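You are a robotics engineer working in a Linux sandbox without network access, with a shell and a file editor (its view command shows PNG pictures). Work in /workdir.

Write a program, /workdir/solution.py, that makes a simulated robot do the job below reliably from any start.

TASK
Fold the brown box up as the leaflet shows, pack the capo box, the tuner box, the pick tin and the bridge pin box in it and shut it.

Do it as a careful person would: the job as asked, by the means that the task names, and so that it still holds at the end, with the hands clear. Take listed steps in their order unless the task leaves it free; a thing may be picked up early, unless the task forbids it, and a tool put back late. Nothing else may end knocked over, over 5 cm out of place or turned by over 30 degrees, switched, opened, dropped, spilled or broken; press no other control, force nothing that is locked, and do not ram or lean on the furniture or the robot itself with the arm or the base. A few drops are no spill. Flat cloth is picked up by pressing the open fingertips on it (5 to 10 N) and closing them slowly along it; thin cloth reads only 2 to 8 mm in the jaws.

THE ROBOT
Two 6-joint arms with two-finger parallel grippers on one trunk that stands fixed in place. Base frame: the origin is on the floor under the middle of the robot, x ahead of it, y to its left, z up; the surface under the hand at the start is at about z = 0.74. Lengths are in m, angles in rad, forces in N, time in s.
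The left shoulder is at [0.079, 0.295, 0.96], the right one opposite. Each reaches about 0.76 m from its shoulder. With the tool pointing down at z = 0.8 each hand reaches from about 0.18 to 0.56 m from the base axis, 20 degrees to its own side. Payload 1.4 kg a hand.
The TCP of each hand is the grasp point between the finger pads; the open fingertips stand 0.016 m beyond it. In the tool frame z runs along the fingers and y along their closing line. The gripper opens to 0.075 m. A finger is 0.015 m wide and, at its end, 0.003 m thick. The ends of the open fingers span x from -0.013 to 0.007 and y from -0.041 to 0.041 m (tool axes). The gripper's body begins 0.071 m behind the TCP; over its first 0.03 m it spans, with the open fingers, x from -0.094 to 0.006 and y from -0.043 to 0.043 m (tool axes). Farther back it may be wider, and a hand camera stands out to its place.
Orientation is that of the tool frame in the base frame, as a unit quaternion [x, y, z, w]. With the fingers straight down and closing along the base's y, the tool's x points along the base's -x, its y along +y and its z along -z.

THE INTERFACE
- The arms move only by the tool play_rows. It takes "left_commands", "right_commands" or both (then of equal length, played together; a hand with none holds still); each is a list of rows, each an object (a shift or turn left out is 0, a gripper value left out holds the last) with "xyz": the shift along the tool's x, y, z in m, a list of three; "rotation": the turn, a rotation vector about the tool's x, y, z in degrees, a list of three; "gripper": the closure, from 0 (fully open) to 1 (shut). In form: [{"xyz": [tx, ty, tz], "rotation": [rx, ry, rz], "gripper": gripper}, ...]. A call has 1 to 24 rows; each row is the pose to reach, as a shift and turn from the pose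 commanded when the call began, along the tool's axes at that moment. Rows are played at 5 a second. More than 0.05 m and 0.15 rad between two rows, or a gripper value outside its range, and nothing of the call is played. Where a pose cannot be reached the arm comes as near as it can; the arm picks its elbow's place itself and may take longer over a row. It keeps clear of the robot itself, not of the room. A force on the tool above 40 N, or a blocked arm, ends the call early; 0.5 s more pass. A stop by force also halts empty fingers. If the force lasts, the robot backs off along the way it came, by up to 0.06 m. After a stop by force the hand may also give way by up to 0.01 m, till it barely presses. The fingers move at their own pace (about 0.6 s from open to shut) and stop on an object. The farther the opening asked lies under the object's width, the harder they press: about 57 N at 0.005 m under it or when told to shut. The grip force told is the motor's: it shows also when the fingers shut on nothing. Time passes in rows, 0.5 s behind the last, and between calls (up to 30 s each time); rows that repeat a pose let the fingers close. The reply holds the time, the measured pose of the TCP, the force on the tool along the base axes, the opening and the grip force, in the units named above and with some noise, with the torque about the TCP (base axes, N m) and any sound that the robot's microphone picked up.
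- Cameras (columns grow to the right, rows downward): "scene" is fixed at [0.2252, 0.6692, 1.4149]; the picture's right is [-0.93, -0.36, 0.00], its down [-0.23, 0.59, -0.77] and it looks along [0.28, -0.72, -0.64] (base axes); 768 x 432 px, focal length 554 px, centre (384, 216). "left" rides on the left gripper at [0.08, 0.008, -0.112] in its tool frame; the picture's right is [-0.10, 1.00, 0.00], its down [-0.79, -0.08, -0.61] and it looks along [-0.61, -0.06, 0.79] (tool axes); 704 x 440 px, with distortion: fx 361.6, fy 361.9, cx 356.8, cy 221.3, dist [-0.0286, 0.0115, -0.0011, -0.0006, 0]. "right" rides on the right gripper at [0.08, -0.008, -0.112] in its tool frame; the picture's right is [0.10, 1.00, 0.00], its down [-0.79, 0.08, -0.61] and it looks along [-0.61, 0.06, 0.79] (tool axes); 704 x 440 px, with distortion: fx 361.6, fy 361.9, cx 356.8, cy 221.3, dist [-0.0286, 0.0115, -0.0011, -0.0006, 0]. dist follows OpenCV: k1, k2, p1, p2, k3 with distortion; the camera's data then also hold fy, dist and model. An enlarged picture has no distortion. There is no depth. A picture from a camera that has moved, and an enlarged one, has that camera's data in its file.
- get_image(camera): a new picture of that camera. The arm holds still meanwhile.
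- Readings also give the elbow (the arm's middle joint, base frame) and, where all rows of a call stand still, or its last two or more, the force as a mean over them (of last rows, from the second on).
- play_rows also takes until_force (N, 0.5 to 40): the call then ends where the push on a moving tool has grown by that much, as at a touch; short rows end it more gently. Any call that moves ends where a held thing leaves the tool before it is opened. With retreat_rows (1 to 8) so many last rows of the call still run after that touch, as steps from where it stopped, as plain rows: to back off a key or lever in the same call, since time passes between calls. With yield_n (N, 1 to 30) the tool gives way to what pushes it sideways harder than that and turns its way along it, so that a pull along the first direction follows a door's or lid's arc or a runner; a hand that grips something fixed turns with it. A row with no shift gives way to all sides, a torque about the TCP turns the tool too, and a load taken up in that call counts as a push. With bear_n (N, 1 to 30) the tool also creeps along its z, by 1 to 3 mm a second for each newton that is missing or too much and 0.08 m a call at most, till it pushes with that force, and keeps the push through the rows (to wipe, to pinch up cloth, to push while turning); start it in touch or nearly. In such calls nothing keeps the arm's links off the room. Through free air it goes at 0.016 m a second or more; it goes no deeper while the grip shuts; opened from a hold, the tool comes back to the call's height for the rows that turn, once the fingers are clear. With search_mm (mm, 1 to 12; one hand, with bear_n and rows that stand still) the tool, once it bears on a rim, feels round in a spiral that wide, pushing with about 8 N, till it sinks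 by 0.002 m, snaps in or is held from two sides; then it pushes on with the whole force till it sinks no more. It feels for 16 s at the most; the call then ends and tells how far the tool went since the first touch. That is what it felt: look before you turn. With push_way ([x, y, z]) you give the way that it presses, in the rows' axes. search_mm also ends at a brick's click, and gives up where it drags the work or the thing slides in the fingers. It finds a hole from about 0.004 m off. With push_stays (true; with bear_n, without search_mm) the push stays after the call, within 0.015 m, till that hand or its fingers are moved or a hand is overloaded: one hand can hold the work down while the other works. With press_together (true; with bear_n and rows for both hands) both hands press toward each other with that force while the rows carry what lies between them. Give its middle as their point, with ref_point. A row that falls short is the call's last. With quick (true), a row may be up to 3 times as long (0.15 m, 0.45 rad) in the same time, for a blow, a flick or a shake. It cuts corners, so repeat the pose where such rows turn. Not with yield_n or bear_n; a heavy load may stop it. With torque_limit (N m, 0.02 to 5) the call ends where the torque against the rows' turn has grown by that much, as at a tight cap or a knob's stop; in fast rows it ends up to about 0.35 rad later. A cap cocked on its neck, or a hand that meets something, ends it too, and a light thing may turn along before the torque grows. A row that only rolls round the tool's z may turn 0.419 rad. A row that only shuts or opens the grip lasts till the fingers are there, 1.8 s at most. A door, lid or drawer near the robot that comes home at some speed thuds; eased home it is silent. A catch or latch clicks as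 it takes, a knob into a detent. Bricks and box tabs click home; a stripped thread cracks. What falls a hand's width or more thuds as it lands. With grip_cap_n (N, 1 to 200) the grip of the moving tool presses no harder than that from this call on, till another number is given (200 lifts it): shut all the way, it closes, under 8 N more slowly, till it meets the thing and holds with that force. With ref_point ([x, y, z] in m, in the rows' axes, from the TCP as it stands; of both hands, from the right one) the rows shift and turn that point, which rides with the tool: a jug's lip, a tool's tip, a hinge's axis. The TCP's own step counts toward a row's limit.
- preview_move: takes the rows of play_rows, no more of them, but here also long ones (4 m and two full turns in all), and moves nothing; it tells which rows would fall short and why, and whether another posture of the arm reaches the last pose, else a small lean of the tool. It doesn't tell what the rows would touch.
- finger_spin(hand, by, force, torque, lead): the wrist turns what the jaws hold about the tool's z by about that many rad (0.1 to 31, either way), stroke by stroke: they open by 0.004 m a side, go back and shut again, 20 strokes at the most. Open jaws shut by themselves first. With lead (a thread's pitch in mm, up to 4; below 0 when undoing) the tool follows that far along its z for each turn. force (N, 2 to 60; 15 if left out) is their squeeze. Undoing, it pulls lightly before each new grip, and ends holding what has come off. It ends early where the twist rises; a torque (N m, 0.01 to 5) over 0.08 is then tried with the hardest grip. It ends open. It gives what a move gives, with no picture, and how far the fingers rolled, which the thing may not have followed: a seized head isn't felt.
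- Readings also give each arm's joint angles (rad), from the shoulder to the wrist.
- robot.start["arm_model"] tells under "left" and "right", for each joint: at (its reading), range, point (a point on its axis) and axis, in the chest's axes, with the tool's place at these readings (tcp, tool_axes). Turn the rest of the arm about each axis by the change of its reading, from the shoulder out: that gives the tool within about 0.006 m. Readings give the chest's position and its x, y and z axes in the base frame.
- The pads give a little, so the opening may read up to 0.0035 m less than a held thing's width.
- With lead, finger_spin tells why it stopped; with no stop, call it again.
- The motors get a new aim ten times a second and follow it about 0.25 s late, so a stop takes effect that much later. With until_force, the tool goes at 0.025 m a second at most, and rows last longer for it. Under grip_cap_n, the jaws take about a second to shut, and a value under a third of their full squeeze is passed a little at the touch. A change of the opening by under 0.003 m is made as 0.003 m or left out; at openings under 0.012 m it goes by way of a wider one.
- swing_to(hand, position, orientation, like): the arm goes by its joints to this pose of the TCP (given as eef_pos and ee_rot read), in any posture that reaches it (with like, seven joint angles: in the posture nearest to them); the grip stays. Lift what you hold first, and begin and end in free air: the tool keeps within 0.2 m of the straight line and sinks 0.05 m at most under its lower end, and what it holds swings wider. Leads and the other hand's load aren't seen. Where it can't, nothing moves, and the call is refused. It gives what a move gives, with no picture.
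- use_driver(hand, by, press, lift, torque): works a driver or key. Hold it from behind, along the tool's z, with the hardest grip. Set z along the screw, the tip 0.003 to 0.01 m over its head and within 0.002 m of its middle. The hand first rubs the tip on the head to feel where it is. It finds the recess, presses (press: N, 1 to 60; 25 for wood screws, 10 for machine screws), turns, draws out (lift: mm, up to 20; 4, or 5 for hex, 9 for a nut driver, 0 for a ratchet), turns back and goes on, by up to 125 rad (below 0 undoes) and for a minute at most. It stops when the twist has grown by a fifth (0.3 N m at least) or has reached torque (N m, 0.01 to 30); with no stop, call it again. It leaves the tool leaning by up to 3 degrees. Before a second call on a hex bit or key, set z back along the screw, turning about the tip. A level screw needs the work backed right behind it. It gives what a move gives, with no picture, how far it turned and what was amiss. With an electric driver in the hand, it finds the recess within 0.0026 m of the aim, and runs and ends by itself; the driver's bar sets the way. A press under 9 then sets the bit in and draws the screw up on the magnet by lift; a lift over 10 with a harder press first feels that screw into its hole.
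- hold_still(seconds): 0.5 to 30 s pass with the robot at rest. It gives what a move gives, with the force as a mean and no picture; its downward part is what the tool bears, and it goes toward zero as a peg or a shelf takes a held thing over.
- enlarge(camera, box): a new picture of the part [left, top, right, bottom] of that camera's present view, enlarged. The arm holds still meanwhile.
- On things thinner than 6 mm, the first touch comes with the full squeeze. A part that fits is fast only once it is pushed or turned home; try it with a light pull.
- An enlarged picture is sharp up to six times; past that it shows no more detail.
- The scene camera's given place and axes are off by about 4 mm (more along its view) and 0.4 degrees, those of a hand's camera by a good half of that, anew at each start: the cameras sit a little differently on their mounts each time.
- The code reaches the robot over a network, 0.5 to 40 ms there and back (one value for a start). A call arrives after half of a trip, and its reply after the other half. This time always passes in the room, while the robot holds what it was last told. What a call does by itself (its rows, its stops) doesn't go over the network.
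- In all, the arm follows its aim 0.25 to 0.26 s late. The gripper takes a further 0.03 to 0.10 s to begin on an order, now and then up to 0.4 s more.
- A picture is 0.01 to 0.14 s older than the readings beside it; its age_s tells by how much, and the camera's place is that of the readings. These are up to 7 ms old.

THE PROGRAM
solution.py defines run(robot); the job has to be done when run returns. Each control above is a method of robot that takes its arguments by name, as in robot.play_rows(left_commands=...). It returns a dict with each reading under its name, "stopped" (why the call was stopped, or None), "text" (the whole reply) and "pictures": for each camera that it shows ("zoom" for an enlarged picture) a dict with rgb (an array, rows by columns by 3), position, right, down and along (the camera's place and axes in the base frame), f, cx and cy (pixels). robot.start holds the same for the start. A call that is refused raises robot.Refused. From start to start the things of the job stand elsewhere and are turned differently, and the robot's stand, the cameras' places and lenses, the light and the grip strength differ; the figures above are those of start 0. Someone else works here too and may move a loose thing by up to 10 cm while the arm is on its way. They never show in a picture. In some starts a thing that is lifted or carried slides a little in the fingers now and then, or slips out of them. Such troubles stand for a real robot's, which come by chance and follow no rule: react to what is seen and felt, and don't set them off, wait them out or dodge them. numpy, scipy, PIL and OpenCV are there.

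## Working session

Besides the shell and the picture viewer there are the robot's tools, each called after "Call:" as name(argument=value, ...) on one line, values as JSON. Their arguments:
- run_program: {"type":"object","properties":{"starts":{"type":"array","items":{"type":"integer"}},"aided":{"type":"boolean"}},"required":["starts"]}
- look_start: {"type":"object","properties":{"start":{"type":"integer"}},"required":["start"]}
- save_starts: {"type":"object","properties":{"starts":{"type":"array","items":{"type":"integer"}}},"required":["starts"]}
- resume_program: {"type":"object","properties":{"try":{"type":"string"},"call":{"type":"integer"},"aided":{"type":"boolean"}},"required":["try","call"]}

Start 0 reads:
time: 0.0
left_eef_pos: [0.3306, 0.2179, 0.9501]
left_ee_rot: [0.002, 1.0, 0.004, 0.003]
left_force: [-0.1, 0.0, 0.3]
left_torque: [-0.02, -0.03, -0.01]
left_finger_gap: 0.0749
left_gripper_force: 0.0
left_joint angles: [0.262, 0.206, 0.0, 1.716, 1.216, 1.581, 0.257]
left_elbow: [0.1309, 0.2811, 1.2179]
right_eef_pos: [0.2811, -0.4376, 1.0085]
right_ee_rot: [0.004, 1.0, -0.003, -0.002]
right_force: [-0.5, 1.0, -0.7]
right_torque: [0.01, -0.02, 0.0]
right_finger_gap: 0.0749
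right_gripper_force: 0.0
right_joint angles: [-0.476, 0.106, 0.0, 1.6, 1.436, 1.576, -0.468]
right_elbow: [0.1029, -0.3221, 1.2229]
chest position: [-0.0, -0.0001, 0.96]
chest axes: [[1.0, 0.0004, 0.0], [-0.0004, 1.0, 0.0], [0.0, 0.0, 1.0]]
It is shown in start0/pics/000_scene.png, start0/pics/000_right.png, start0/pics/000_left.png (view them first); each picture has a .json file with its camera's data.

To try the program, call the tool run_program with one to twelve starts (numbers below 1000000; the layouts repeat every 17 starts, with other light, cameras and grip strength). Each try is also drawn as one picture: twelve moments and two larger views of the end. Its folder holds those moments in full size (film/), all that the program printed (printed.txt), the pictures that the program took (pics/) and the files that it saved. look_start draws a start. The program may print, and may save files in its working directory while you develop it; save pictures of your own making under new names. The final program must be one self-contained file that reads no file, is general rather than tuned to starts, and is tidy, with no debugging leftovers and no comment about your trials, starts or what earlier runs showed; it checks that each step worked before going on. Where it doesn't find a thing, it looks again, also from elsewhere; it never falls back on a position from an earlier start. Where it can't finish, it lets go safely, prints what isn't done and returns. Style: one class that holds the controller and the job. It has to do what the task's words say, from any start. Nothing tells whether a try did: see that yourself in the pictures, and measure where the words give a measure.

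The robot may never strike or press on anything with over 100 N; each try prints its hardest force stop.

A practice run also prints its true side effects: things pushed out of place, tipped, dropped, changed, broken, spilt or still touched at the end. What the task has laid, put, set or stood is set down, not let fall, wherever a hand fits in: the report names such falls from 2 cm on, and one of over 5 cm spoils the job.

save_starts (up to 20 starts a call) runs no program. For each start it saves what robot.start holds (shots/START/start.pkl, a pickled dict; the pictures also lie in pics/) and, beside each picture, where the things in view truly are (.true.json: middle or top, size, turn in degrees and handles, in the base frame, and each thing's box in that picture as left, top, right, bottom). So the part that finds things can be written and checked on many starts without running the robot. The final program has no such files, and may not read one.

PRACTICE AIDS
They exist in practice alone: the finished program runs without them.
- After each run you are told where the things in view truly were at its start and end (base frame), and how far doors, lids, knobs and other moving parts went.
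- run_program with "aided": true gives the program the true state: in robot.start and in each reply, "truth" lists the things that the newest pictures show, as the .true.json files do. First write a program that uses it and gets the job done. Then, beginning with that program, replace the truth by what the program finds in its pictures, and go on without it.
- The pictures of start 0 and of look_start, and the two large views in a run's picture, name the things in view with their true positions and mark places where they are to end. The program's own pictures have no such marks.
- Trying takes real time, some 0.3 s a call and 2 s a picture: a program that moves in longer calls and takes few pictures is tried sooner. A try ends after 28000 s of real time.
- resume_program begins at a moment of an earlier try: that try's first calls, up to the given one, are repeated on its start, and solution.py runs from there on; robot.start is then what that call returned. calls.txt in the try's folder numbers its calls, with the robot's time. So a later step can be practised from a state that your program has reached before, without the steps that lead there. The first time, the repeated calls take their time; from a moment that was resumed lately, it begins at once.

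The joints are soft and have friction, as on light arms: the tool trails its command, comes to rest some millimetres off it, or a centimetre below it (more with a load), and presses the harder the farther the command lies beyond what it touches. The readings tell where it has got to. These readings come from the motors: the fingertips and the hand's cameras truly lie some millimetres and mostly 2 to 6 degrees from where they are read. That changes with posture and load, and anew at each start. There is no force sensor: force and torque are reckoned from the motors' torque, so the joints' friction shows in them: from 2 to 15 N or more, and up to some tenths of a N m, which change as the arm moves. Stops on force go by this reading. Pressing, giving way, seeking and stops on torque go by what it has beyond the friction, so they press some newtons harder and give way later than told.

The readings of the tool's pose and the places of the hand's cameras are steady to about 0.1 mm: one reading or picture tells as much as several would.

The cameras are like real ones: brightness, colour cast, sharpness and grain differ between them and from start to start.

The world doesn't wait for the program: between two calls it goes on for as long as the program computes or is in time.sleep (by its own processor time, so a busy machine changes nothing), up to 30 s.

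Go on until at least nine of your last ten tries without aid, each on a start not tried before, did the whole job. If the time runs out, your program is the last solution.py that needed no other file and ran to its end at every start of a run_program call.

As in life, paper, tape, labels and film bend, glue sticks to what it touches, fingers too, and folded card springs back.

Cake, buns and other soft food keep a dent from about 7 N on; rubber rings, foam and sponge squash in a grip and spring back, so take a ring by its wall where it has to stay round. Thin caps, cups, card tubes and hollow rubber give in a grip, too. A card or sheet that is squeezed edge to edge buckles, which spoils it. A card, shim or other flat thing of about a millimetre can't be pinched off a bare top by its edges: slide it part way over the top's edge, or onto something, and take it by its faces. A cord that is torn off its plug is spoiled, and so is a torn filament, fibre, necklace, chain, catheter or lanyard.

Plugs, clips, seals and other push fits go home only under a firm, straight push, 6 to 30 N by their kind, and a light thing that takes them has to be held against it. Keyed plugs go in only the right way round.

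```bash
cd /workdir && ls -laR . | head -50 && cat start0/pics/*.json && nproc && free -g && python3 -c "import cv2, scipy, numpy, sys; print(cv2.__version__, scipy.__version__, numpy.__version__, sys.version)"
```

```text
.:
total 16
drwxr-xr-x  4 agent agent 4096 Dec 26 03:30 .
drwxr-xr-x 22 root  root  4096 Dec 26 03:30 ..
drwxr-xr-x  2 agent agent 4096 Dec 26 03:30 pics
drwxr-xr-x  3 agent agent 4096 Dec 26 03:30 start0

./pics:
total 8
drwxr-xr-x 2 agent agent 4096 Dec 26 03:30 .
drwxr-xr-x 4 agent agent 4096 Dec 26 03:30 ..

./start0:
total 12
drwxr-xr-x 3 agent agent 4096 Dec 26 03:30 .
drwxr-xr-x 4 agent agent 4096 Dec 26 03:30 ..
drwxr-xr-x 2 agent agent 4096 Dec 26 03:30 pics

./start0/pics:
total 1400
drwxr-xr-x 2 agent agent   4096 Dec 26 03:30 .
drwxr-xr-x 3 agent agent   4096 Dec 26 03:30 ..
-rw-r--r-- 1 agent agent    276 Jan  1  1970 000_left.json
-rw-r--r-- 1 agent agent 416284 Jan  1  1970 000_left.png
-rw-r--r-- 1 agent agent    279 Jan  1  1970 000_right.json
-rw-r--r-- 1 agent agent 368662 Jan  1  1970 000_right.png
-rw-r--r-- 1 agent agent    198 Jan  1  1970 000_scene.json
-rw-r--r-- 1 agent agent 620998 Jan  1  1970 000_scene.png
{"position": [0.2509, 0.2254, 1.0614], "right": [0.102, 0.9948, 0.0094], "down": [0.7824, -0.086, 0.6168], "along": [0.6144, -0.0555, -0.787], "f": 361.6, "cx": 356.8, "cy": 221.3, "fy": 361.9, "dist": [-0.0286, 0.0115, -0.0011, -0.0006, 0], "model": "radial", "age_s": 0.037}{"position": [0.2017, -0.4448, 1.1207], "right": [-0.0891, 0.996, -0.0044], "down": [0.7892, 0.0733, 0.6098], "along": [0.6077, 0.0508, -0.7926], "f": 361.6, "cx": 356.8, "cy": 221.3, "fy": 361.9, "dist": [-0.0286, 0.0115, -0.0011, -0.0006, 0], "model": "radial", "age_s": 0.021}{"position": [0.2252, 0.6692, 1.4149], "right": [-0.9328, -0.3603, 0.0],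 "down": [-0.2297, 0.5947, -0.7705], "along": [0.2776, -0.7187, -0.6375], "f": 553.6, "cx": 384.0, "cy": 216.0, "age_s": 0.07}2
               total        used        free      shared  buff/cache   available
Mem:               3           0           3           0           0           3
Swap:              0           0           0
4.12.0 1.16.1 2.3.5 3.13.15 (main, Aug  5 2026, 12:25:43) [GCC 15.3.0]
```

View /workdir/start0/pics/000_scene.png

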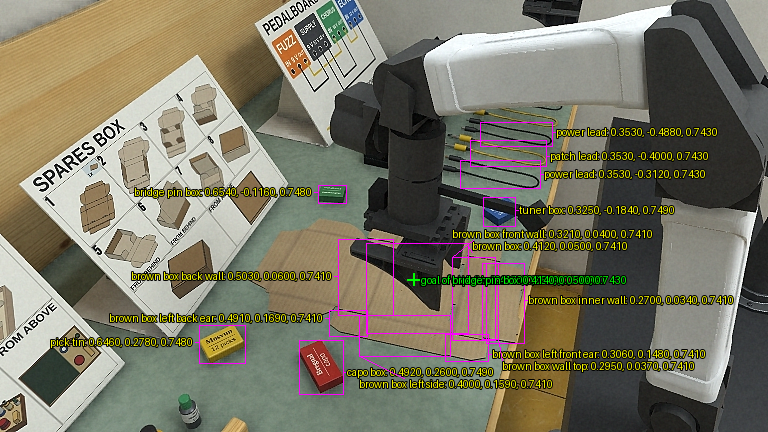

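View /workdir/start0/pics/000_right.png

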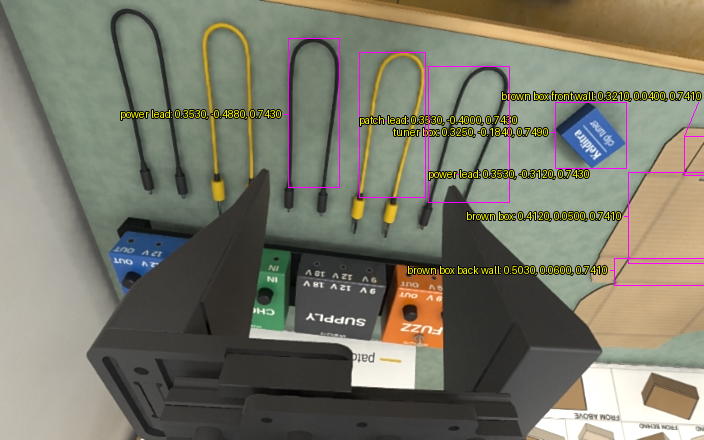

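View /workdir/start0/pics/000_left.png

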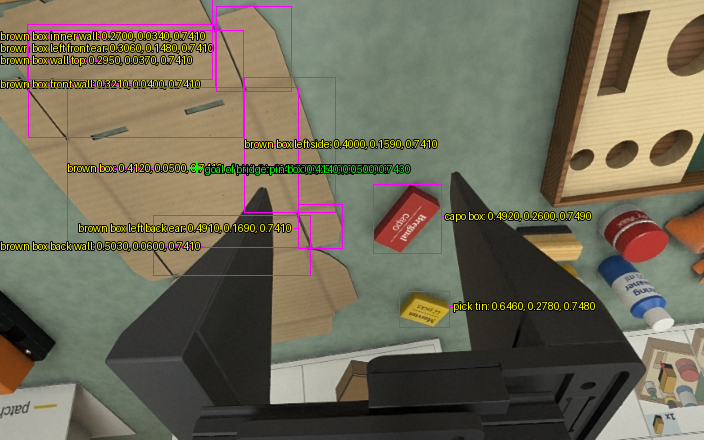

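Call:
save_starts(starts=[0,1,2,3,4,5,6,7,8,9,10,11,12,13,14,15,16])

```text
shots/0: start.pkl, pics/000_scene.true.json, pics/000_right.true.json, pics/000_left.true.json
shots/1: start.pkl, pics/000_scene.true.json, pics/000_right.true.json, pics/000_left.true.json
shots/2: start.pkl, pics/000_scene.true.json, pics/000_right.true.json, pics/000_left.true.json
shots/3: start.pkl, pics/000_scene.true.json, pics/000_right.true.json, pics/000_left.true.json
shots/4: start.pkl, pics/000_scene.true.json, pics/000_right.true.json, pics/000_left.true.json
shots/5: start.pkl, pics/000_scene.true.json, pics/000_right.true.json, pics/000_left.true.json
shots/6: start.pkl, pics/000_scene.true.json, pics/000_right.true.json, pics/000_left.true.json
shots/7: start.pkl, pics/000_scene.true.json, pics/000_right.true.json, pics/000_left.true.json
shots/8: start.pkl, pics/000_scene.true.json, pics/000_right.true.json, pics/000_left.true.json
shots/9: start.pkl, pics/000_scene.true.json, pics/000_right.true.json, pics/000_left.true.json
shots/10: start.pkl, pics/000_scene.true.json, pics/000_right.true.json, pics/000_left.true.json
shots/11: start.pkl, pics/000_scene.true.json, pics/000_right.true.json, pics/000_left.true.json
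shots/12: start.pkl, pics/000_scene.true.json, pics/000_right.true.json, pics/000_left.true.json
shots/13: start.pkl, pics/000_scene.true.json, pics/000_right.true.json, pics/000_left.true.json
shots/14: start.pkl, pics/000_scene.true.json, pics/000_right.true.json, pics/000_left.true.json
shots/15: start.pkl, pics/000_scene.true.json, pics/000_right.true.json, pics/000_left.true.json
shots/16: start.pkl, pics/000_scene.true.json, pics/000_right.true.json, pics/000_left.true.json
```

Call:
look_start(start=1)

```text
time: 0.0
left_eef_pos: [0.3073, 0.1329, 0.9509]
left_ee_rot: [0.004, 1.0, 0.003, 0.006]
left_force: [-0.1, 0.7, -0.5]
left_torque: [0.01, 0.01, 0.0]
left_finger_gap: 0.075
left_gripper_force: 0.1
left_joint angles: [0.527, 0.243, 0.0, 1.665, 1.225, 1.581, 0.518]
left_elbow: [0.132, 0.258, 1.2159]
right_eef_pos: [0.2647, -0.4636, 1.002]
right_ee_rot: [0.003, 1.0, -0.003, -0.003]
right_force: [1.0, -1.1, -0.5]
right_torque: [0.0, -0.01, 0.03]
right_finger_gap: 0.075
right_gripper_force: 0.0
right_joint angles: [-0.578, 0.101, 0.0, 1.634, 1.408, 1.581, -0.571]
right_elbow: [0.0991, -0.325, 1.223]
chest position: [-0.0, 0.0002, 0.9597]
chest axes: [[1.0, 0.0004, 0.0], [-0.0004, 1.0, 0.0], [0.0, 0.0, 1.0]]
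pictures: runs/002_start1/pics/000_scene.png, runs/002_start1/pics/000_right.png, runs/002_start1/pics/000_left.png
```

```bash
cd /workdir && cat shots/0/pics/000_scene.true.json; echo; cat shots/0/pics/000_left.true.json | head -c 3000; echo; python3 -c "
import pickle
d=pickle.load(open('shots/0/start.pkl','rb'))
for k,v in d.items():
    if k=='pictures':
        for c,p in v.items(): print(c,{a:(b if a!='rgb' else b.shape) for a,b in p.items()})
    else: print(k,v)
"
```

```text
{"time_s": 0.0, "things": [{"name": "brown box", "centre": [0.412, 0.05, 0.741], "size": [0.173, 0.138, 0.003], "yaw": -84.0, "tilt": 0, "foot_top_z": [0.74, 0.743], "box": [366, 243, 468, 333]}, {"name": "capo box", "centre": [0.492, 0.26, 0.749], "size": [0.072, 0.036, 0.018], "yaw": -39.0, "tilt": 0, "foot_top_z": [0.74, 0.758], "box": [299, 340, 343, 394]}, {"name": "brown box inside", "top": [0.414, 0.05, 0.743], "size": [0.146, 0.101], "yaw": -84.0}, {"name": "tuner box", "centre": [0.325, -0.184, 0.749], "size": [0.062, 0.04, 0.018], "yaw": -121.0, "tilt": 0, "foot_top_z": [0.74, 0.758], "box": [483, 197, 515, 226]}, {"name": "pick tin", "centre": [0.646, 0.278, 0.748], "size": [0.055, 0.04, 0.016], "yaw": -124.0, "tilt": 0, "foot_top_z": [0.74, 0.756], "box": [199, 325, 245, 363]}, {"name": "bridge pin box", "centre": [0.654, -0.116, 0.748], "size": [0.05, 0.036, 0.016], "yaw": 15.0, "tilt": 0, "foot_top_z": [0.74, 0.756], "box": [318, 185, 346, 203]}, {"name": "brown box left front ear", "centre": [0.306, 0.148, 0.741], "handles": [[0.285, 0.136, 0.741]], "moves": "turns", "axis": [-0.11, 0.99, 0.0], "pivot": [0.335, 0.152, 0.741], "now": -0.0, "shut_open": [90.0, 0.0], "box": [445, 334, 488, 361]}, {"name": "brown box left side", "centre": [0.4, 0.159, 0.741], "moves": "turns",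 "axis": [0.99, 0.11, 0.0], "pivot": [0.403, 0.136, 0.741], "now": 0.0, "shut_open": [90.0, 0.0], "box": [359, 315, 450, 356]}, {"name": "brown box left back ear", "centre": [0.491, 0.169, 0.741], "handles": [[0.511, 0.162, 0.741]], "moves": "turns", "axis": [0.11, -0.99, 0.0], "pivot": [0.465, 0.167, 0.741], "now": 0.0, "shut_open": [90.0, 0.0], "box": [329, 310, 367, 336]}, {"name": "brown box front wall", "centre": [0.321, 0.04, 0.741], "moves": "turns", "axis": [-0.11, 0.99, 0.0], "pivot": [0.344, 0.042, 0.741], "now": -0.0, "shut_open": [90.0, 0.0], "box": [452, 257, 495, 340]}, {"name": "patch lead", "centre": [0.353, -0.4, 0.743], "corners": [[0.283, -0.383, 0.742], [0.283, -0.417, 0.742], [0.439, -0.421, 0.747], [0.439, -0.379, 0.747]], "top_z": 0.747, "box": [470, 140, 546, 166]}, {"name": "power lead", "centre": [0.353, -0.488, 0.743], "corners": [[0.283, -0.471, 0.742], [0.283, -0.505, 0.742], [0.439, -0.509, 0.746], [0.439, -0.467, 0.746]], "top_z": 0.746, "box": [480, 122, 552, 146]}, {"name": "brown box wall top", "centre": [0.295, 0.037, 0.741], "moves": "turns", "axis": [-0.11, 0.99, 0.0], "pivot": [0.299, 0.037, 0.741], "now": -0.0, "shut_open": [90.0, 0.0], "box": [482, 263, 498, 339]}, {"name": "brown box inner wall", "centre": [0.27, 0.034, 0.741], "handles": [[0.256, 0.033, 0.741]], "moves": "turns", "axis": [-0.11, 0.99, 0.0], "pivot": [0.292, 0.037, 0.741], "now": 0.0, "shut_open": [90.0, 0.0], "box": [486, 263, 524, 343]}, {"name": "power lead", "centre": [0.353, -0.312, 0.743], "corners": [[0.283, -0.295, 0.742], [0.283, -0.329, 0.742], [0.439, -0.333, 0.746], [0.439, -0.291, 0.746]], "top_z": 0.746, "box": [460, 160, 540, 188]}, {"name": "brown box back wall", "centre": [0.503, 0.06, 0.741], "moves": "turns", "axis": [0.11, -0.99, 0.0], "pivot":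 [0.481, 0.058, 0.741], "now": -0.0, "shut_open": [90.0, 0.0], "box": [338, 239, 393, 315]}]}
{"time_s": 0.0, "things": [{"name": "brown box", "centre": [0.412, 0.05, 0.741], "size": [0.173, 0.138, 0.003], "yaw": -84.0, "tilt": 0, "foot_top_z": [0.74, 0.743], "box": [67, 87, 298, 247]}, {"name": "capo box", "centre": [0.492, 0.26, 0.749], "size": [0.072, 0.036, 0.018], "yaw": -39.0, "tilt": 0, "foot_top_z": [0.74, 0.758], "box": [373, 184, 441, 253]}, {"name": "brown box inside", "top": [0.414, 0.05, 0.743], "size": [0.146, 0.101], "yaw": -84.0}, {"name": "tuner box", "centre": [0.325, -0.184, 0.749], "size": [0.062, 0.04, 0.018], "yaw": -121.0, "tilt": 0, "foot_top_z": [0.74, 0.758]}, {"name": "pick tin", "centre": [0.646, 0.278, 0.748], "size": [0.055, 0.04, 0.016], "yaw": -124.0, "tilt": 0, "foot_top_z": [0.74, 0.756], "box": [399, 291, 449, 327]}, {"name": "bridge pin box", "centre": [0.654, -0.116, 0.748], "size": [0.05, 0.036, 0.016], "yaw": 15.0, "tilt": 0, "foot_top_z": [0.74, 0.756]}, {"name": "brown box left front ear", "centre": [0.306, 0.148, 0.741], "handles": [[0.285, 0.136, 0.741]], "moves": "turns", "axis": [-0.11, 0.99, 0.0], "pivot": [0.335, 0.152, 0.741], "now": -0.0, "shut_open": [90.0, 0.0], "box": [216, 6, 291, 91]}, {"name": "brown box left side", "centre": [0.4, 0.159, 0.741], "moves": "turns", "axis": [0.99, 0.11, 0.0], "pivot": [0.403, 0.136, 0.741], "now": 0.0, "shut_open": [90.0, 0.0], "box": [244, 77, 335, 212]}, {"name": "brown box left back ear", "centre": [0.491, 0.169, 0.741], "handles": [[0.511, 0.162, 0.741]], "moves": "turns", "axis": [0.11, -0.99, 0.0], "pivot": [0.465, 0.167, 0.741], "now": 0.0, "shut_open": [90.0, 0.0], "box": [298, 204, 342, 248]}, {"name": "brown box front wall", "centre": [0.321, 0.04, 0.741], "moves": "turns", "axis":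 [-0.11, 0.99, 0.0], "pivot": [0.344, 0.042, 0.741], "now": -0.0, "shut_open": [90.0, 0.0], "box": [28, 30, 243, 137]}, {"name": "patch lead", "centre": [0.353, -0.4, 0.743], "corners": [[0.283, -0.383, 0.742], [0.283, -0.417, 0.742], [0.439, -0.421, 0.747], [0.439, -0.379, 0.747]], "top_z": 0.747}, {"name": "power lead", "centre": [0.353, -0.488, 0.743], "corners": [[0.283, -0.471, 0.742], [0.283, -0.505, 0.742], [0.439, -0.509, 0.746], [0.439, -0.467, 0.746]], "top_z": 0.746}, {"name": "brown box wall top", "centre": [0.295, 0.037, 0.741], "moves": "turns", "axis": [-0.11, 0.99, 0.0], "pivot": [0.299, 0.037, 0.741], "now": -0.0, "shut_open": [90.0, 0.0], "box": [27, 24, 215, 87]}, {"name": "brown box inner wall", "centre": [0.27, 0.034, 0.741], "handles": [[0.256, 0.033, 0.741]], "moves": "turns", "axis": [-0.11, 0.99, 0.0], "pivot": [0.292, 0.037, 0.741], "now": 0.0, "shut_open": [90.0, 0.0], "box": [-1, -5, 212, 79]}, {"name": "power lead", "centre": [0.353, -0.312, 0.743], "corners": [[0.283, -0.295, 0.742], [0.283, -0.329, 0.742], [0.439, -0.333, 0.746], [0.439, -0.291, 0.746]], "top_z": 0.746}, {"name": "brown box back wall", "centre": [0.503, 0.06, 0.741], "moves": "turns", "axis": [0.11, -0.99, 0.0], "pivot": [0.481, 0.058, 0.741], "now": -0.0, "shut_open": 
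stopped None
text time: 0.0
left_eef_pos: [0.3306, 0.2179, 0.9501]
left_ee_rot: [0.002, 1.0, 0.004, 0.003]
left_force: [-0.1, 0.0, 0.3]
left_torque: [-0.02, -0.03, -0.01]
left_finger_gap: 0.0749
left_gripper_force: 0.0
left_joint angles: [0.262, 0.206, 0.0, 1.716, 1.216, 1.581, 0.257]
left_elbow: [0.1309, 0.2811, 1.2179]
right_eef_pos: [0.2811, -0.4376, 1.0085]
right_ee_rot: [0.004, 1.0, -0.003, -0.002]
right_force: [-0.5, 1.0, -0.7]
right_torque: [0.01, -0.02, 0.0]
right_finger_gap: 0.0749
right_gripper_force: 0.0
right_joint angles: [-0.476, 0.106, 0.0, 1.6, 1.436, 1.576, -0.468]
right_elbow: [0.1029, -0.3221, 1.2229]
chest position: [-0.0, -0.0001, 0.96]
chest axes: [[1.0, 0.0004, 0.0], [-0.0004, 1.0, 0.0], [0.0, 0.0, 1.0]]
time 0.0
left_eef_pos [0.3306, 0.2179, 0.9501]
left_ee_rot [0.002, 1.0, 0.004, 0.003]
left_force [-0.1, 0.0, 0.3]
left_torque [-0.02, -0.03, -0.01]
left_finger_gap 0.0749
left_gripper_force 0.0
left_joint angles [0.262, 0.206, 0.0, 1.716, 1.216, 1.581, 0.257]
left_elbow [0.1309, 0.2811, 1.2179]
right_eef_pos [0.2811, -0.4376, 1.0085]
right_ee_rot [0.004, 1.0, -0.003, -0.002]
right_force [-0.5, 1.0, -0.7]
right_torque [0.01, -0.02, 0.0]
right_finger_gap 0.0749
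right_gripper_force 0.0
right_joint angles [-0.476, 0.106, 0.0, 1.6, 1.436, 1.576, -0.468]
right_elbow [0.1029, -0.3221, 1.2229]
chest position [-0.0, -0.0001, 0.96]
chest axes [[1.0, 0.0004, 0.0], [-0.0004, 1.0, 0.0], [0.0, 0.0, 1.0]]
scene {'position': array([0.2252, 0.6692, 1.4149]), 'right': array([-0.9328, -0.3603,  0.    ]), 'down': array([-0.2297,  0.5947, -0.7705]), 'along': array([ 0.2776, -0.7187, -0.6375]), 'f': 553.6, 'cx': 384.0, 'cy': 216.0, 'age_s': 0.07, 'rgb': (432, 768, 3)}
right {'position': array([ 0.2017, -0.4448,  1.1207]), 'right': array([-0.0891,  0.996 , -0.0044]), 'down': array([0.7892, 0.0733, 0.6098]), 'along': array([ 0.6077,  0.0508, -0.7926]), 'f': 361.6, 'cx': 356.8, 'cy': 221.3, 'fy': 361.9, 'dist': array([-0.0286,  0.0115, -0.0011, -0.0006,  0.    ]), 'model': 'radial', 'age_s': 0.021, 'rgb': (440, 704, 3)}
left {'position': array([0.2509, 0.2254, 1.0614]), 'right': array([0.102 , 0.9948, 0.0094]), 'down': array([ 0.7824, -0.086 ,  0.6168]), 'along': array([ 0.6144, -0.0555, -0.787 ]), 'f': 361.6, 'cx': 356.8, 'cy': 221.3, 'fy': 361.9, 'dist': array([-0.0286,  0.0115, -0.0011, -0.0006,  0.    ]), 'model': 'radial', 'age_s': 0.037, 'rgb': (440, 704, 3)}
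arm_model {'left': {'at': [0.26093, 0.2056, 0.0, 1.71514, 1.21719, 1.58092, 0.25604], 'range': [[-2.58309, 3.01942], [-1.53589, 2.05949], [0.0, 0.0], [0.03491, 3.05433], [-1.53589, 1.53589], [0.03491, 3.10669], [-2.05949, 2.05949]], 'point': [[0.06, 0.3, -0.0409], [0.0793, 0.2948, 0.0], [0.0793, 0.2948, 0.0], [0.1314, 0.2809, 0.2584], [0.3736, 0.2162, 0.2308], [0.412, 0.206, 0.157], [0.3741, 0.2165, 0.1215]], 'axis': [[0.0, 0.0, -1.0], [0.258, 0.9662, 0.0], [0.0, 0.0, 0.0], [0.258, 0.9662, 0.0], [0.258, 0.9662, 0.0], [0.9661, -0.258, 0.0037], [-0.0061, -0.0088, 0.9999]], 'slides': [False, False, False, False, False, False, False], 'tcp': [0.3309, 0.2179, -0.0097], 'tool_axes': [[-1.0, 0.0049, -0.0061], [0.0048, 1.0, 0.0088], [0.0061, 0.0088, -0.9999]]}, 'right': {'at': [-0.47717, 0.10664, 0.0, 1.60029, 1.43571, 1.57638, -0.46845], 'range': [[-2.58309, 3.01942], [-1.53589, 2.05949], [0.0, 0.0], [0.03491, 3.05433], [-1.53589, 1.53589], [0.03491, 3.10669], [-2.05949, 2.05949]], 'point': [[0.06, -0.3, -0.0409], [0.0778, -0.3092, 0.0], [0.0778, -0.3092, 0.0], [0.1027, -0.3221, 0.2625], [0.3256, -0.4373, 0.2887], [0.3606, -0.4554, 0.2147], [0.3254, -0.4374, 0.1794]], 'axis': [[0.0, 0.0, 1.0], [0.4592, 0.8883, 0.0], [0.0, 0.0, 0.0], [0.4592, 0.8883, 0.0], [0.4592, 0.8883, 0.0], [-0.8883, 0.4592, 0.0009], [-0.0034, -0.0045, -1.0]], 'slides': [False, False, False, False, False, False, False], 'tcp': [0.281, -0.4376, 0.0486], 'tool_axes': [[-1.0, 0.0086, 0.0033], [0.0086, 1.0, -0.0046], [-0.0034, -0.0045, -1.0]]}}
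```

View /workdir/shots/0/pics/000_scene.png

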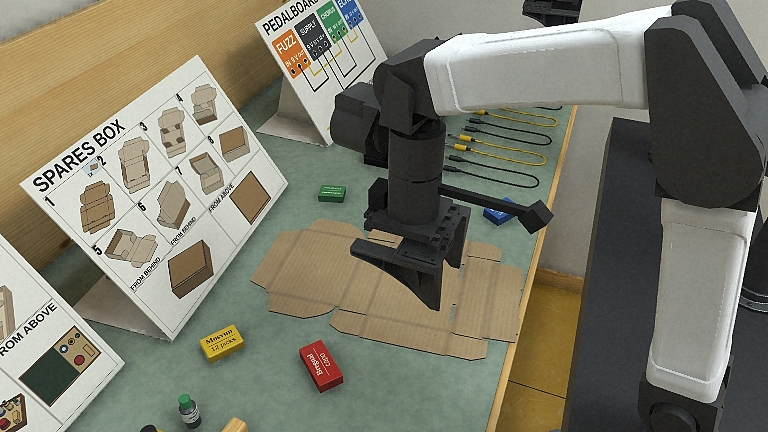

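```bash
cd /workdir && cat > solution.py <<'EOF'
import numpy as np, json
def run(robot):
    print(json.dumps(robot.start.get("truth"), indent=0)[:200])
    r = robot.enlarge(camera="scene", box=[10, 50, 300, 345])
    r = robot.enlarge(camera="scene", box=[30, 130, 170, 240])
    r = robot.enlarge(camera="scene", box=[130, 70, 270, 180])
    r = robot.enlarge(camera="scene", box=[70, 190, 230, 310])
    r = robot.enlarge(camera="scene", box=[150, 120, 290, 240])
    r = robot.swing_to(hand="left", position=[0.25, 0.45, 1.0], orientation=[0,1,0,0])
    print(r["text"])
    r = robot.get_image(camera="scene")
    print(r["text"])
    r = robot.enlarge(camera="scene", box=[230, 190, 550, 390])
    print({k:v for k,v in r["pictures"]["zoom"].items() if k!="rgb"}, r["pictures"]["zoom"]["rgb"].shape)
    for t in r["truth"] if isinstance(r["truth"], list) else [r["truth"]]:
        print(t)
    r = robot.play_rows(left_commands=[{"xyz":[0,0,0.01]}])
    print(r["text"]); print(r.keys()); print(r["pictures"].keys())
    print([a for a in dir(robot) if not a.startswith("_")])
EOF
```

```text
(no output)
```

Call:
run_program(starts=[0], aided=true)

```text
start 0: the program ran to its end; ended at 2 s after 9 calls; force stops 0; side effects: none; picture: runs/003_start0/film.png
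truly, at the start (base frame, m): brown box middle [0.412, 0.05, 0.741], turned -84.0 degrees; capo box middle [0.492, 0.26, 0.749], turned -39.0 degrees; brown box inside top [0.414, 0.05, 0.743], turned -84.0 degrees; tuner box middle [0.325, -0.184, 0.749], turned -121.0 degrees; pick tin middle [0.646, 0.278, 0.748], turned -124.0 degrees; bridge pin box middle [0.654, -0.116, 0.748], turned 15.0 degrees; brown box left front ear middle [0.306, 0.148, 0.741], turned to -0.0 degrees (shut 90.0, open 0.0); brown box left side middle [0.4, 0.159, 0.741], turned to 0.0 degrees (shut 90.0, open 0.0); brown box left back ear middle [0.491, 0.169, 0.741], turned to 0.0 degrees (shut 90.0, open 0.0); brown box front wall middle [0.321, 0.04, 0.741], turned to -0.0 degrees (shut 90.0, open 0.0); patch lead middle [0.353, -0.4, 0.743]; power lead middle [0.353, -0.488, 0.743]; brown box wall top middle [0.295, 0.037, 0.741], turned to -0.0 degrees (shut 90.0, open 0.0); brown box inner wall middle [0.27, 0.034, 0.741], turned to 0.0 degrees (shut 90.0, open 0.0); power lead middle [0.353, -0.312, 0.743]; brown box back wall middle [0.503, 0.06, 0.741], turned to -0.0 degrees (shut 90.0, open 0.0)
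truly, at the end (base frame, m): brown box middle [0.412, 0.05, 0.741], turned -84.0 degrees; capo box middle [0.492, 0.26, 0.749], turned -39.0 degrees; brown box inside top [0.414, 0.05, 0.743], turned -84.0 degrees; tuner box middle [0.325, -0.184, 0.749], turned -121.0 degrees; pick tin middle [0.646, 0.278, 0.748], turned -124.0 degrees; bridge pin box middle [0.654, -0.116, 0.748], turned 15.0 degrees; patch lead middle [0.353, -0.4, 0.743]; power lead middle [0.353, -0.488, 0.743]; care case middle [0.387, 0.567, 0.756], turned -90.0 degrees; power lead middle [0.353, -0.312, 0.743]; patch plug middle [0.47, -0.421, 0.747], turned -90.0 degrees; power plug middle [0.46, -0.467, 0.746], turned -90.0 degrees; patch plug middle [0.47, -0.379, 0.747], turned -90.0 degrees; power plug middle [0.46, -0.509, 0.746], turned -90.0 degrees; power plug middle [0.46, -0.333, 0.746], turned -90.0 degrees; wax pot middle [0.537, 0.507, 0.765], turned -90.0 degrees
truly, parts that move: brown box left front ear turns from 90 (shut) to 0 (open) degrees: -0 at the start, -0 to -0 on the way, -0 at the end; brown box left side turns from 90 (shut) to 0 (open) degrees: 0 at the start, 0 to 0 on the way, 0 at the end; brown box left back ear turns from 90 (shut) to 0 (open) degrees: 0 at the start, 0 to 0 on the way, 0 at the end; brown box front wall turns from 90 (shut) to 0 (open) degrees: -0 at the start, -0 to -0 on the way, -0 at the end; brown box wall top turns from 90 (shut) to 0 (open) degrees: -0 at the start, -0 to -0 on the way, -0 at the end; brown box inner wall turns from 90 (shut) to 0 (open) degrees: 0 at the start, 0 to 0 on the way, 0 at the end; brown box back wall turns from 90 (shut) to 0 (open) degrees: -0 at the start, -0 to -0 on the way, -0 at the end
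71, 0.742], [0.283, -0.505, 0.742], [0.439, -0.509, 0.746], [0.439, -0.467, 0.746]], 'top_z': 0.746}
{'name': 'care case', 'centre': [0.387, 0.567, 0.756], 'size': [0.32, 0.194, 0.032], 'yaw': -90.0, 'tilt': 0, 'foot_top_z': [0.74, 0.772]}
{'name': 'power lead', 'centre': [0.353, -0.312, 0.743], 'corners': [[0.283, -0.295, 0.742], [0.283, -0.329, 0.742], [0.439, -0.333, 0.746], [0.439, -0.291, 0.746]], 'top_z': 0.746}
{'name': 'patch plug', 'centre': [0.47, -0.421, 0.747], 'size': [0.014, 0.014, 0.066], 'yaw': -90.0, 'tilt': 90, 'foot_top_z': [0.74, 0.754]}
{'name': 'power plug', 'centre': [0.46, -0.467, 0.746], 'size': [0.012, 0.012, 0.046], 'yaw': -90.0, 'tilt': 90, 'foot_top_z': [0.74, 0.752]}
{'name': 'patch plug', 'centre': [0.47, -0.379, 0.747], 'size': [0.014, 0.014, 0.066], 'yaw': -90.0, 'tilt': 90, 'foot_top_z': [0.74, 0.754]}
{'name': 'power plug', 'centre': [0.46, -0.509, 0.746], 'size': [0.012, 0.012, 0.046], 'yaw': -90.0, 'tilt': 90, 'foot_top_z': [0.74, 0.752]}
{'name': 'power plug', 'centre': [0.46, -0.333, 0.746], 'size': [0.012, 0.012, 0.046], 'yaw': -90.0, 'tilt': 90, 'foot_top_z': [0.74, 0.752]}
{'name': 'wax pot', 'centre': [0.537, 0.507, 0.765], 'size': [0.046, 0.046, 0.05], 'yaw': -90.0, 'tilt': 0, 'foot_top_z': [0.74, 0.79]}
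time: 2.2
left_eef_pos: [0.2496, 0.4505, 0.9917]
left_ee_rot: [-0.004, 1.0, -0.001, -0.009]
left_force: [1.1, 2.7, 1.6]
left_torque: [-0.01, 0.04, 0.02]
left_finger_gap: 0.0749
left_gripper_force: 0.1
left_joint angles: [-0.569, 0.037, 0.0, 1.745, 1.375, 1.578, -0.56]
left_elbow: [0.085, 0.3161, 1.224]
right_eef_pos: [0.281, -0.4377, 1.0085]
right_ee_rot: [0.004, 1.0, -0.003, -0.002]
right_force: [0.4, 0.0, 0.2]
right_torque: [-0.03, -0.04, -0.01]
right_finger_gap: 0.0749
right_gripper_force: 0.1
right_joint angles: [-0.476, 0.106, 0.0, 1.6, 1.436, 1.576, -0.468]
right_elbow: [0.1029, -0.3221, 1.2229]
left joints allow a turn about the tool's z of: [1.396, -2.793]
chest position: [-0.0, -0.0001, 0.96]
chest axes: [[1.0, 0.0, 0.0], [0.0, 1.0, 0.0], [0.0, 0.0, 1.0]]
dict_keys(['stopped', 'text', 'time', 'left_eef_pos', 'left_ee_rot', 'left_force', 'left_torque', 'left_finger_gap', 'left_gripper_force', 'left_joint angles', 'left_elbow', 'right_eef_pos', 'right_ee_rot', 'right_force', 'right_torque', 'right_finger_gap', 'right_gripper_force', 'right_joint angles', 'right_elbow', "left joints allow a turn about the tool's z of", 'chest position', 'chest axes', 'truth', 'pictures'])
dict_keys([])
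['Refused', 'start']
```

```bash
cd /workdir && ls runs/003_start0 runs/003_start0/pics && cat runs/003_start0/calls.txt && head -c 5000 runs/003_start0/printed.txt
```

```text
runs/003_start0:
calls.txt
film
film.png
pics
printed.txt
solution.py

runs/003_start0/pics:
000_left.json
000_left.png
000_right.json
000_right.png
000_scene.json
000_scene.png
001_zoom.json
001_zoom.png
002_zoom.json
002_zoom.png
003_zoom.json
003_zoom.png
004_zoom.json
004_zoom.png
005_zoom.json
005_zoom.png
007_scene.json
007_scene.png
008_zoom.json
008_zoom.png
1 0.0 s enlarge
2 0.1 s enlarge
3 0.1 s enlarge
4 0.1 s enlarge
5 0.1 s enlarge
6 1.4 s swing_to
7 1.4 s get_image
8 1.4 s enlarge
9 2.2 s play_rows
[
{
"name": "brown box",
"centre": [
0.412,
0.05,
0.741
],
"size": [
0.173,
0.138,
0.003
],
"yaw": -84.0,
"tilt": 0,
"foot_top_z": [
0.74,
0.743
]
},
{
"name": "capo box",
"centre": [
0.492,
0.26,
0.7
time: 1.4
left_eef_pos: [0.257, 0.4527, 0.9996]
left_ee_rot: [-0.026, 1.0, 0.01, 0.006]
left_force: [3.1, 1.4, 0.9]
left_torque: [0.0, -0.07, 0.01]
left_finger_gap: 0.0749
left_gripper_force: 0.1
left_joint angles: [-0.565, 0.038, 0.0, 1.707, 1.375, 1.581, -0.511]
left_elbow: [0.085, 0.3161, 1.224]
right_eef_pos: [0.2811, -0.4375, 1.0085]
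right_ee_rot: [0.004, 1.0, -0.003, -0.002]
right_force: [0.1, 0.5, 0.0]
right_torque: [0.02, 0.01, 0.0]
right_finger_gap: 0.0749
right_gripper_force: 0.0
right_joint angles: [-0.476, 0.106, 0.0, 1.6, 1.436, 1.576, -0.468]
right_elbow: [0.1029, -0.3221, 1.2229]
chest position: [-0.0, -0.0001, 0.96]
chest axes: [[1.0, 0.0001, 0.0], [-0.0001, 1.0, 0.0], [0.0, 0.0, 1.0]]
taken
{'position': array([0.2252, 0.6692, 1.4149]), 'right': array([-0.9328, -0.3603,  0.    ]), 'down': array([-0.2297,  0.5947, -0.7705]), 'along': array([ 0.2776, -0.7187, -0.6375]), 'f': 1195.8, 'cx': 371.0, 'cy': 56.2, 'age_s': 0.039} (432, 768, 3)
{'name': 'brown box', 'centre': [0.412, 0.05, 0.741], 'size': [0.173, 0.138, 0.003], 'yaw': -84.0, 'tilt': 0, 'foot_top_z': [0.74, 0.743]}
{'name': 'capo box', 'centre': [0.492, 0.26, 0.749], 'size': [0.072, 0.036, 0.018], 'yaw': -39.0, 'tilt': 0, 'foot_top_z': [0.74, 0.758]}
{'name': 'brown box inside', 'top': [0.414, 0.05, 0.743], 'size': [0.146, 0.101], 'yaw': -84.0}
{'name': 'tuner box', 'centre': [0.325, -0.184, 0.749], 'size': [0.062, 0.04, 0.018], 'yaw': -121.0, 'tilt': 0, 'foot_top_z': [0.74, 0.758]}
{'name': 'pick tin', 'centre': [0.646, 0.278, 0.748], 'size': [0.055, 0.04, 0.016], 'yaw': -124.0, 'tilt': 0, 'foot_top_z': [0.74, 0.756]}
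{'name': 'bridge pin box', 'centre': [0.654, -0.116, 0.748], 'size': [0.05, 0.036, 0.016], 'yaw': 15.0, 'tilt': 0, 'foot_top_z': [0.74, 0.756]}
{'name': 'patch lead', 'centre': [0.353, -0.4, 0.743], 'corners': [[0.283, -0.383, 0.742], [0.283, -0.417, 0.742], [0.439, -0.421, 0.747], [0.439, -0.379, 0.747]], 'top_z': 0.747}
{'name': 'power lead', 'centre': [0.353, -0.488, 0.743], 'corners': [[0.283, -0.471, 0.742], [0.283, -0.505, 0.742], [0.439, -0.509, 0.746], [0.439, -0.467, 0.746]], 'top_z': 0.746}
{'name': 'care case', 'centre': [0.387, 0.567, 0.756], 'size': [0.32, 0.194, 0.032], 'yaw': -90.0, 'tilt': 0, 'foot_top_z': [0.74, 0.772]}
{'name': 'power lead', 'centre': [0.353, -0.312, 0.743], 'corners': [[0.283, -0.295, 0.742], [0.283, -0.329, 0.742], [0.439, -0.333, 0.746], [0.439, -0.291, 0.746]], 'top_z': 0.746}
{'name': 'patch plug', 'centre': [0.47, -0.421, 0.747], 'size': [0.014, 0.014, 0.066], 'yaw': -90.0, 'tilt': 90, 'foot_top_z': [0.74, 0.754]}
{'name': 'power plug', 'centre': [0.46, -0.467, 0.746], 'size': [0.012, 0.012, 0.046], 'yaw': -90.0, 'tilt': 90, 'foot_top_z': [0.74, 0.752]}
{'name': 'patch plug', 'centre': [0.47, -0.379, 0.747], 'size': [0.014, 0.014, 0.066], 'yaw': -90.0, 'tilt': 90, 'foot_top_z': [0.74, 0.754]}
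{'name': 'power plug', 'centre': [0.46, -0.509, 0.746], 'size': [0.012, 0.012, 0.046], 'yaw': -90.0, 'tilt': 90, 'foot_top_z': [0.74, 0.752]}
{'name': 'power plug', 'centre': [0.46, -0.333, 0.746], 'size': [0.012, 0.012, 0.046], 'yaw': -90.0, 'tilt': 90, 'foot_top_z': [0.74, 0.752]}
{'name': 'wax pot', 'centre': [0.537, 0.507, 0.765], 'size': [0.046, 0.046, 0.05], 'yaw': -90.0, 'tilt': 0, 'foot_top_z': [0.74, 0.79]}
time: 2.2
left_eef_pos: [0.2496, 0.4505, 0.9917]
left_ee_rot: [-0.004, 1.0, -0.001, -0.009]
left_force: [1.1, 2.7, 1.6]
left_torque: [-0.01, 0.04, 0.02]
left_finger_gap: 0.0749
left_gripper_force: 0.1
left_joint angles: [-0.569, 0.037, 0.0, 1.745, 1.375, 1.578, -0.56]
left_elbow: [0.085, 0.3161, 1.224]
right_eef_pos: [0.281, -0.4377, 1.0085]
right_ee_rot: [0.004, 1.0, -0.003, -0.002]
right_force: [0.4, 0.0, 0.2]
right_torque: [-0.03, -0.04, -0.01]
right_finger_gap: 0.0749
right_gripper_force: 0.1
right_joint angles: [-0.476, 0.106, 0.0, 1.6, 1.436, 1.576, -0.468]
right_elbow: [0.1029, -0.3221, 1.2229]
left joints allow a turn about the tool's z of: [1.396, -2.793]
chest position: [-0.0, -0.0001, 0.96]
chest axes: [[1.0, 0.0, 0.0], [0.0, 1.0, 0.0], [0.0, 0.0, 1.0]]
dict_keys(['stopped', 'text', 'time', 'left_eef_pos', 'left_ee_rot', 'left_force', 'left_torque', 'left_finger_gap', 'left_gripper_force', 'left_joint angles', 'left_elbow', 'right_eef_pos', 'right_ee_rot', 'right_force', 'right_torque', 'right_finger_gap', 'right_gripper_force', 'right_joint angles', 'right_elbow', "left joints allow a turn about the tool's z of", 'chest position', 'chest axes', 'truth', 'pictures'])
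dict_keys([])
['Refused', 'start']
```

View /workdir/runs/003_start0/film.png

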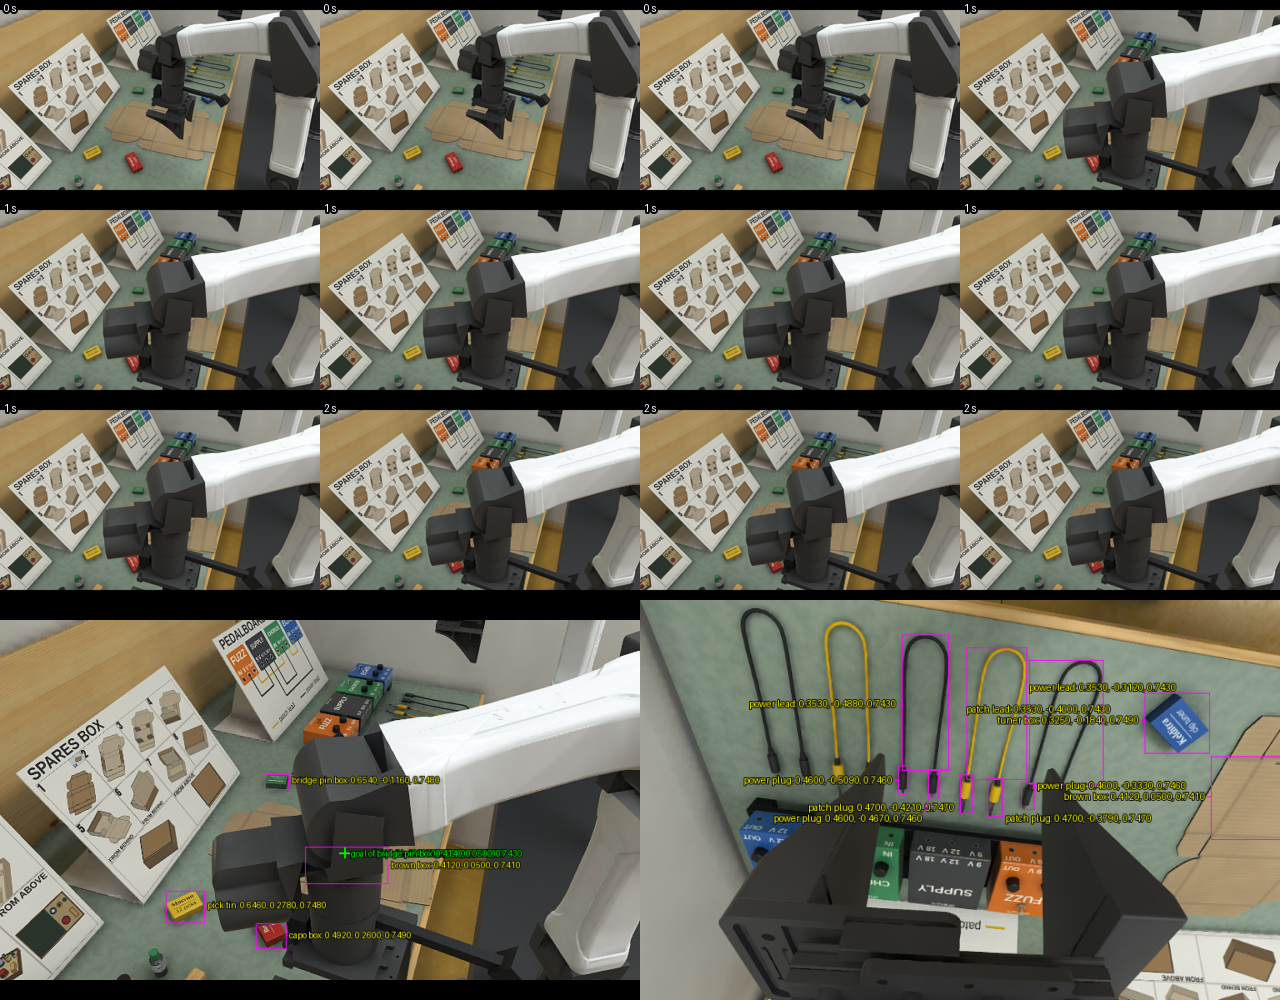

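View /workdir/runs/003_start0/pics/002_zoom.png

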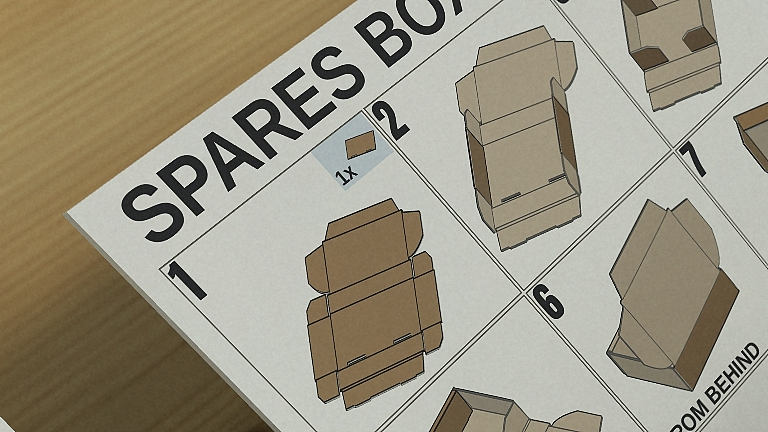

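View /workdir/runs/003_start0/pics/003_zoom.png

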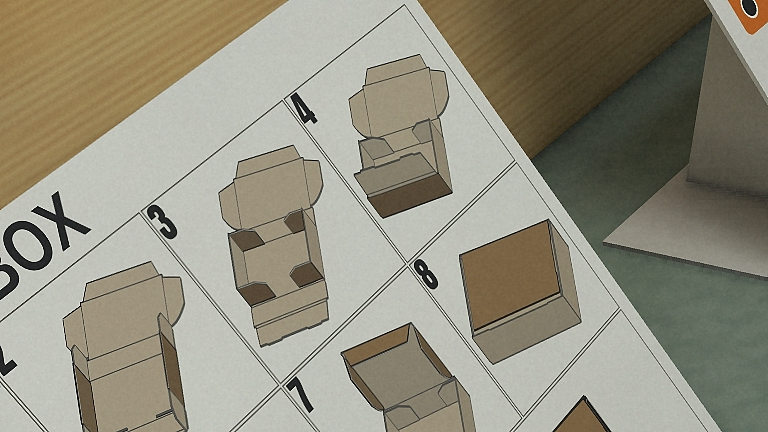

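View /workdir/runs/003_start0/pics/004_zoom.png

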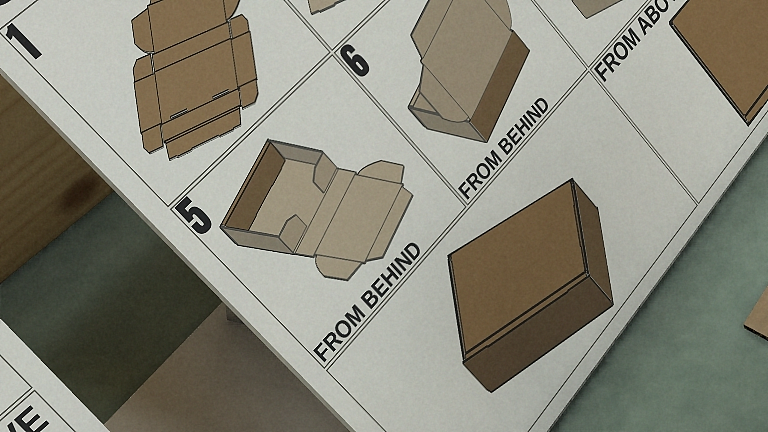

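```bash
cd /workdir && cat > solution.py <<'EOF'
import numpy as np, json
from scipy.spatial.transform import Rotation as R
def run(robot):
    for y in range(50, 340, 60):
        for x in range(20, 290, 110):
            r = robot.enlarge(camera="scene", box=[x, y, x+128, y+72])
    # try some parking
    r = robot.swing_to(hand="left", position=[0.05, 0.55, 0.95], orientation=[0,1,0,0])
    print(r["text"])
    r = robot.get_image(camera="scene")
    r = robot.enlarge(camera="scene", box=[230, 190, 550, 390])
    for y in range(200, 370, 85):
        for x in range(235, 540, 155):
            r = robot.enlarge(camera="scene", box=[x, y, x+170, y+96])
    for t in r["truth"]:
        print(t)
EOF
```

```text
(no output)
```

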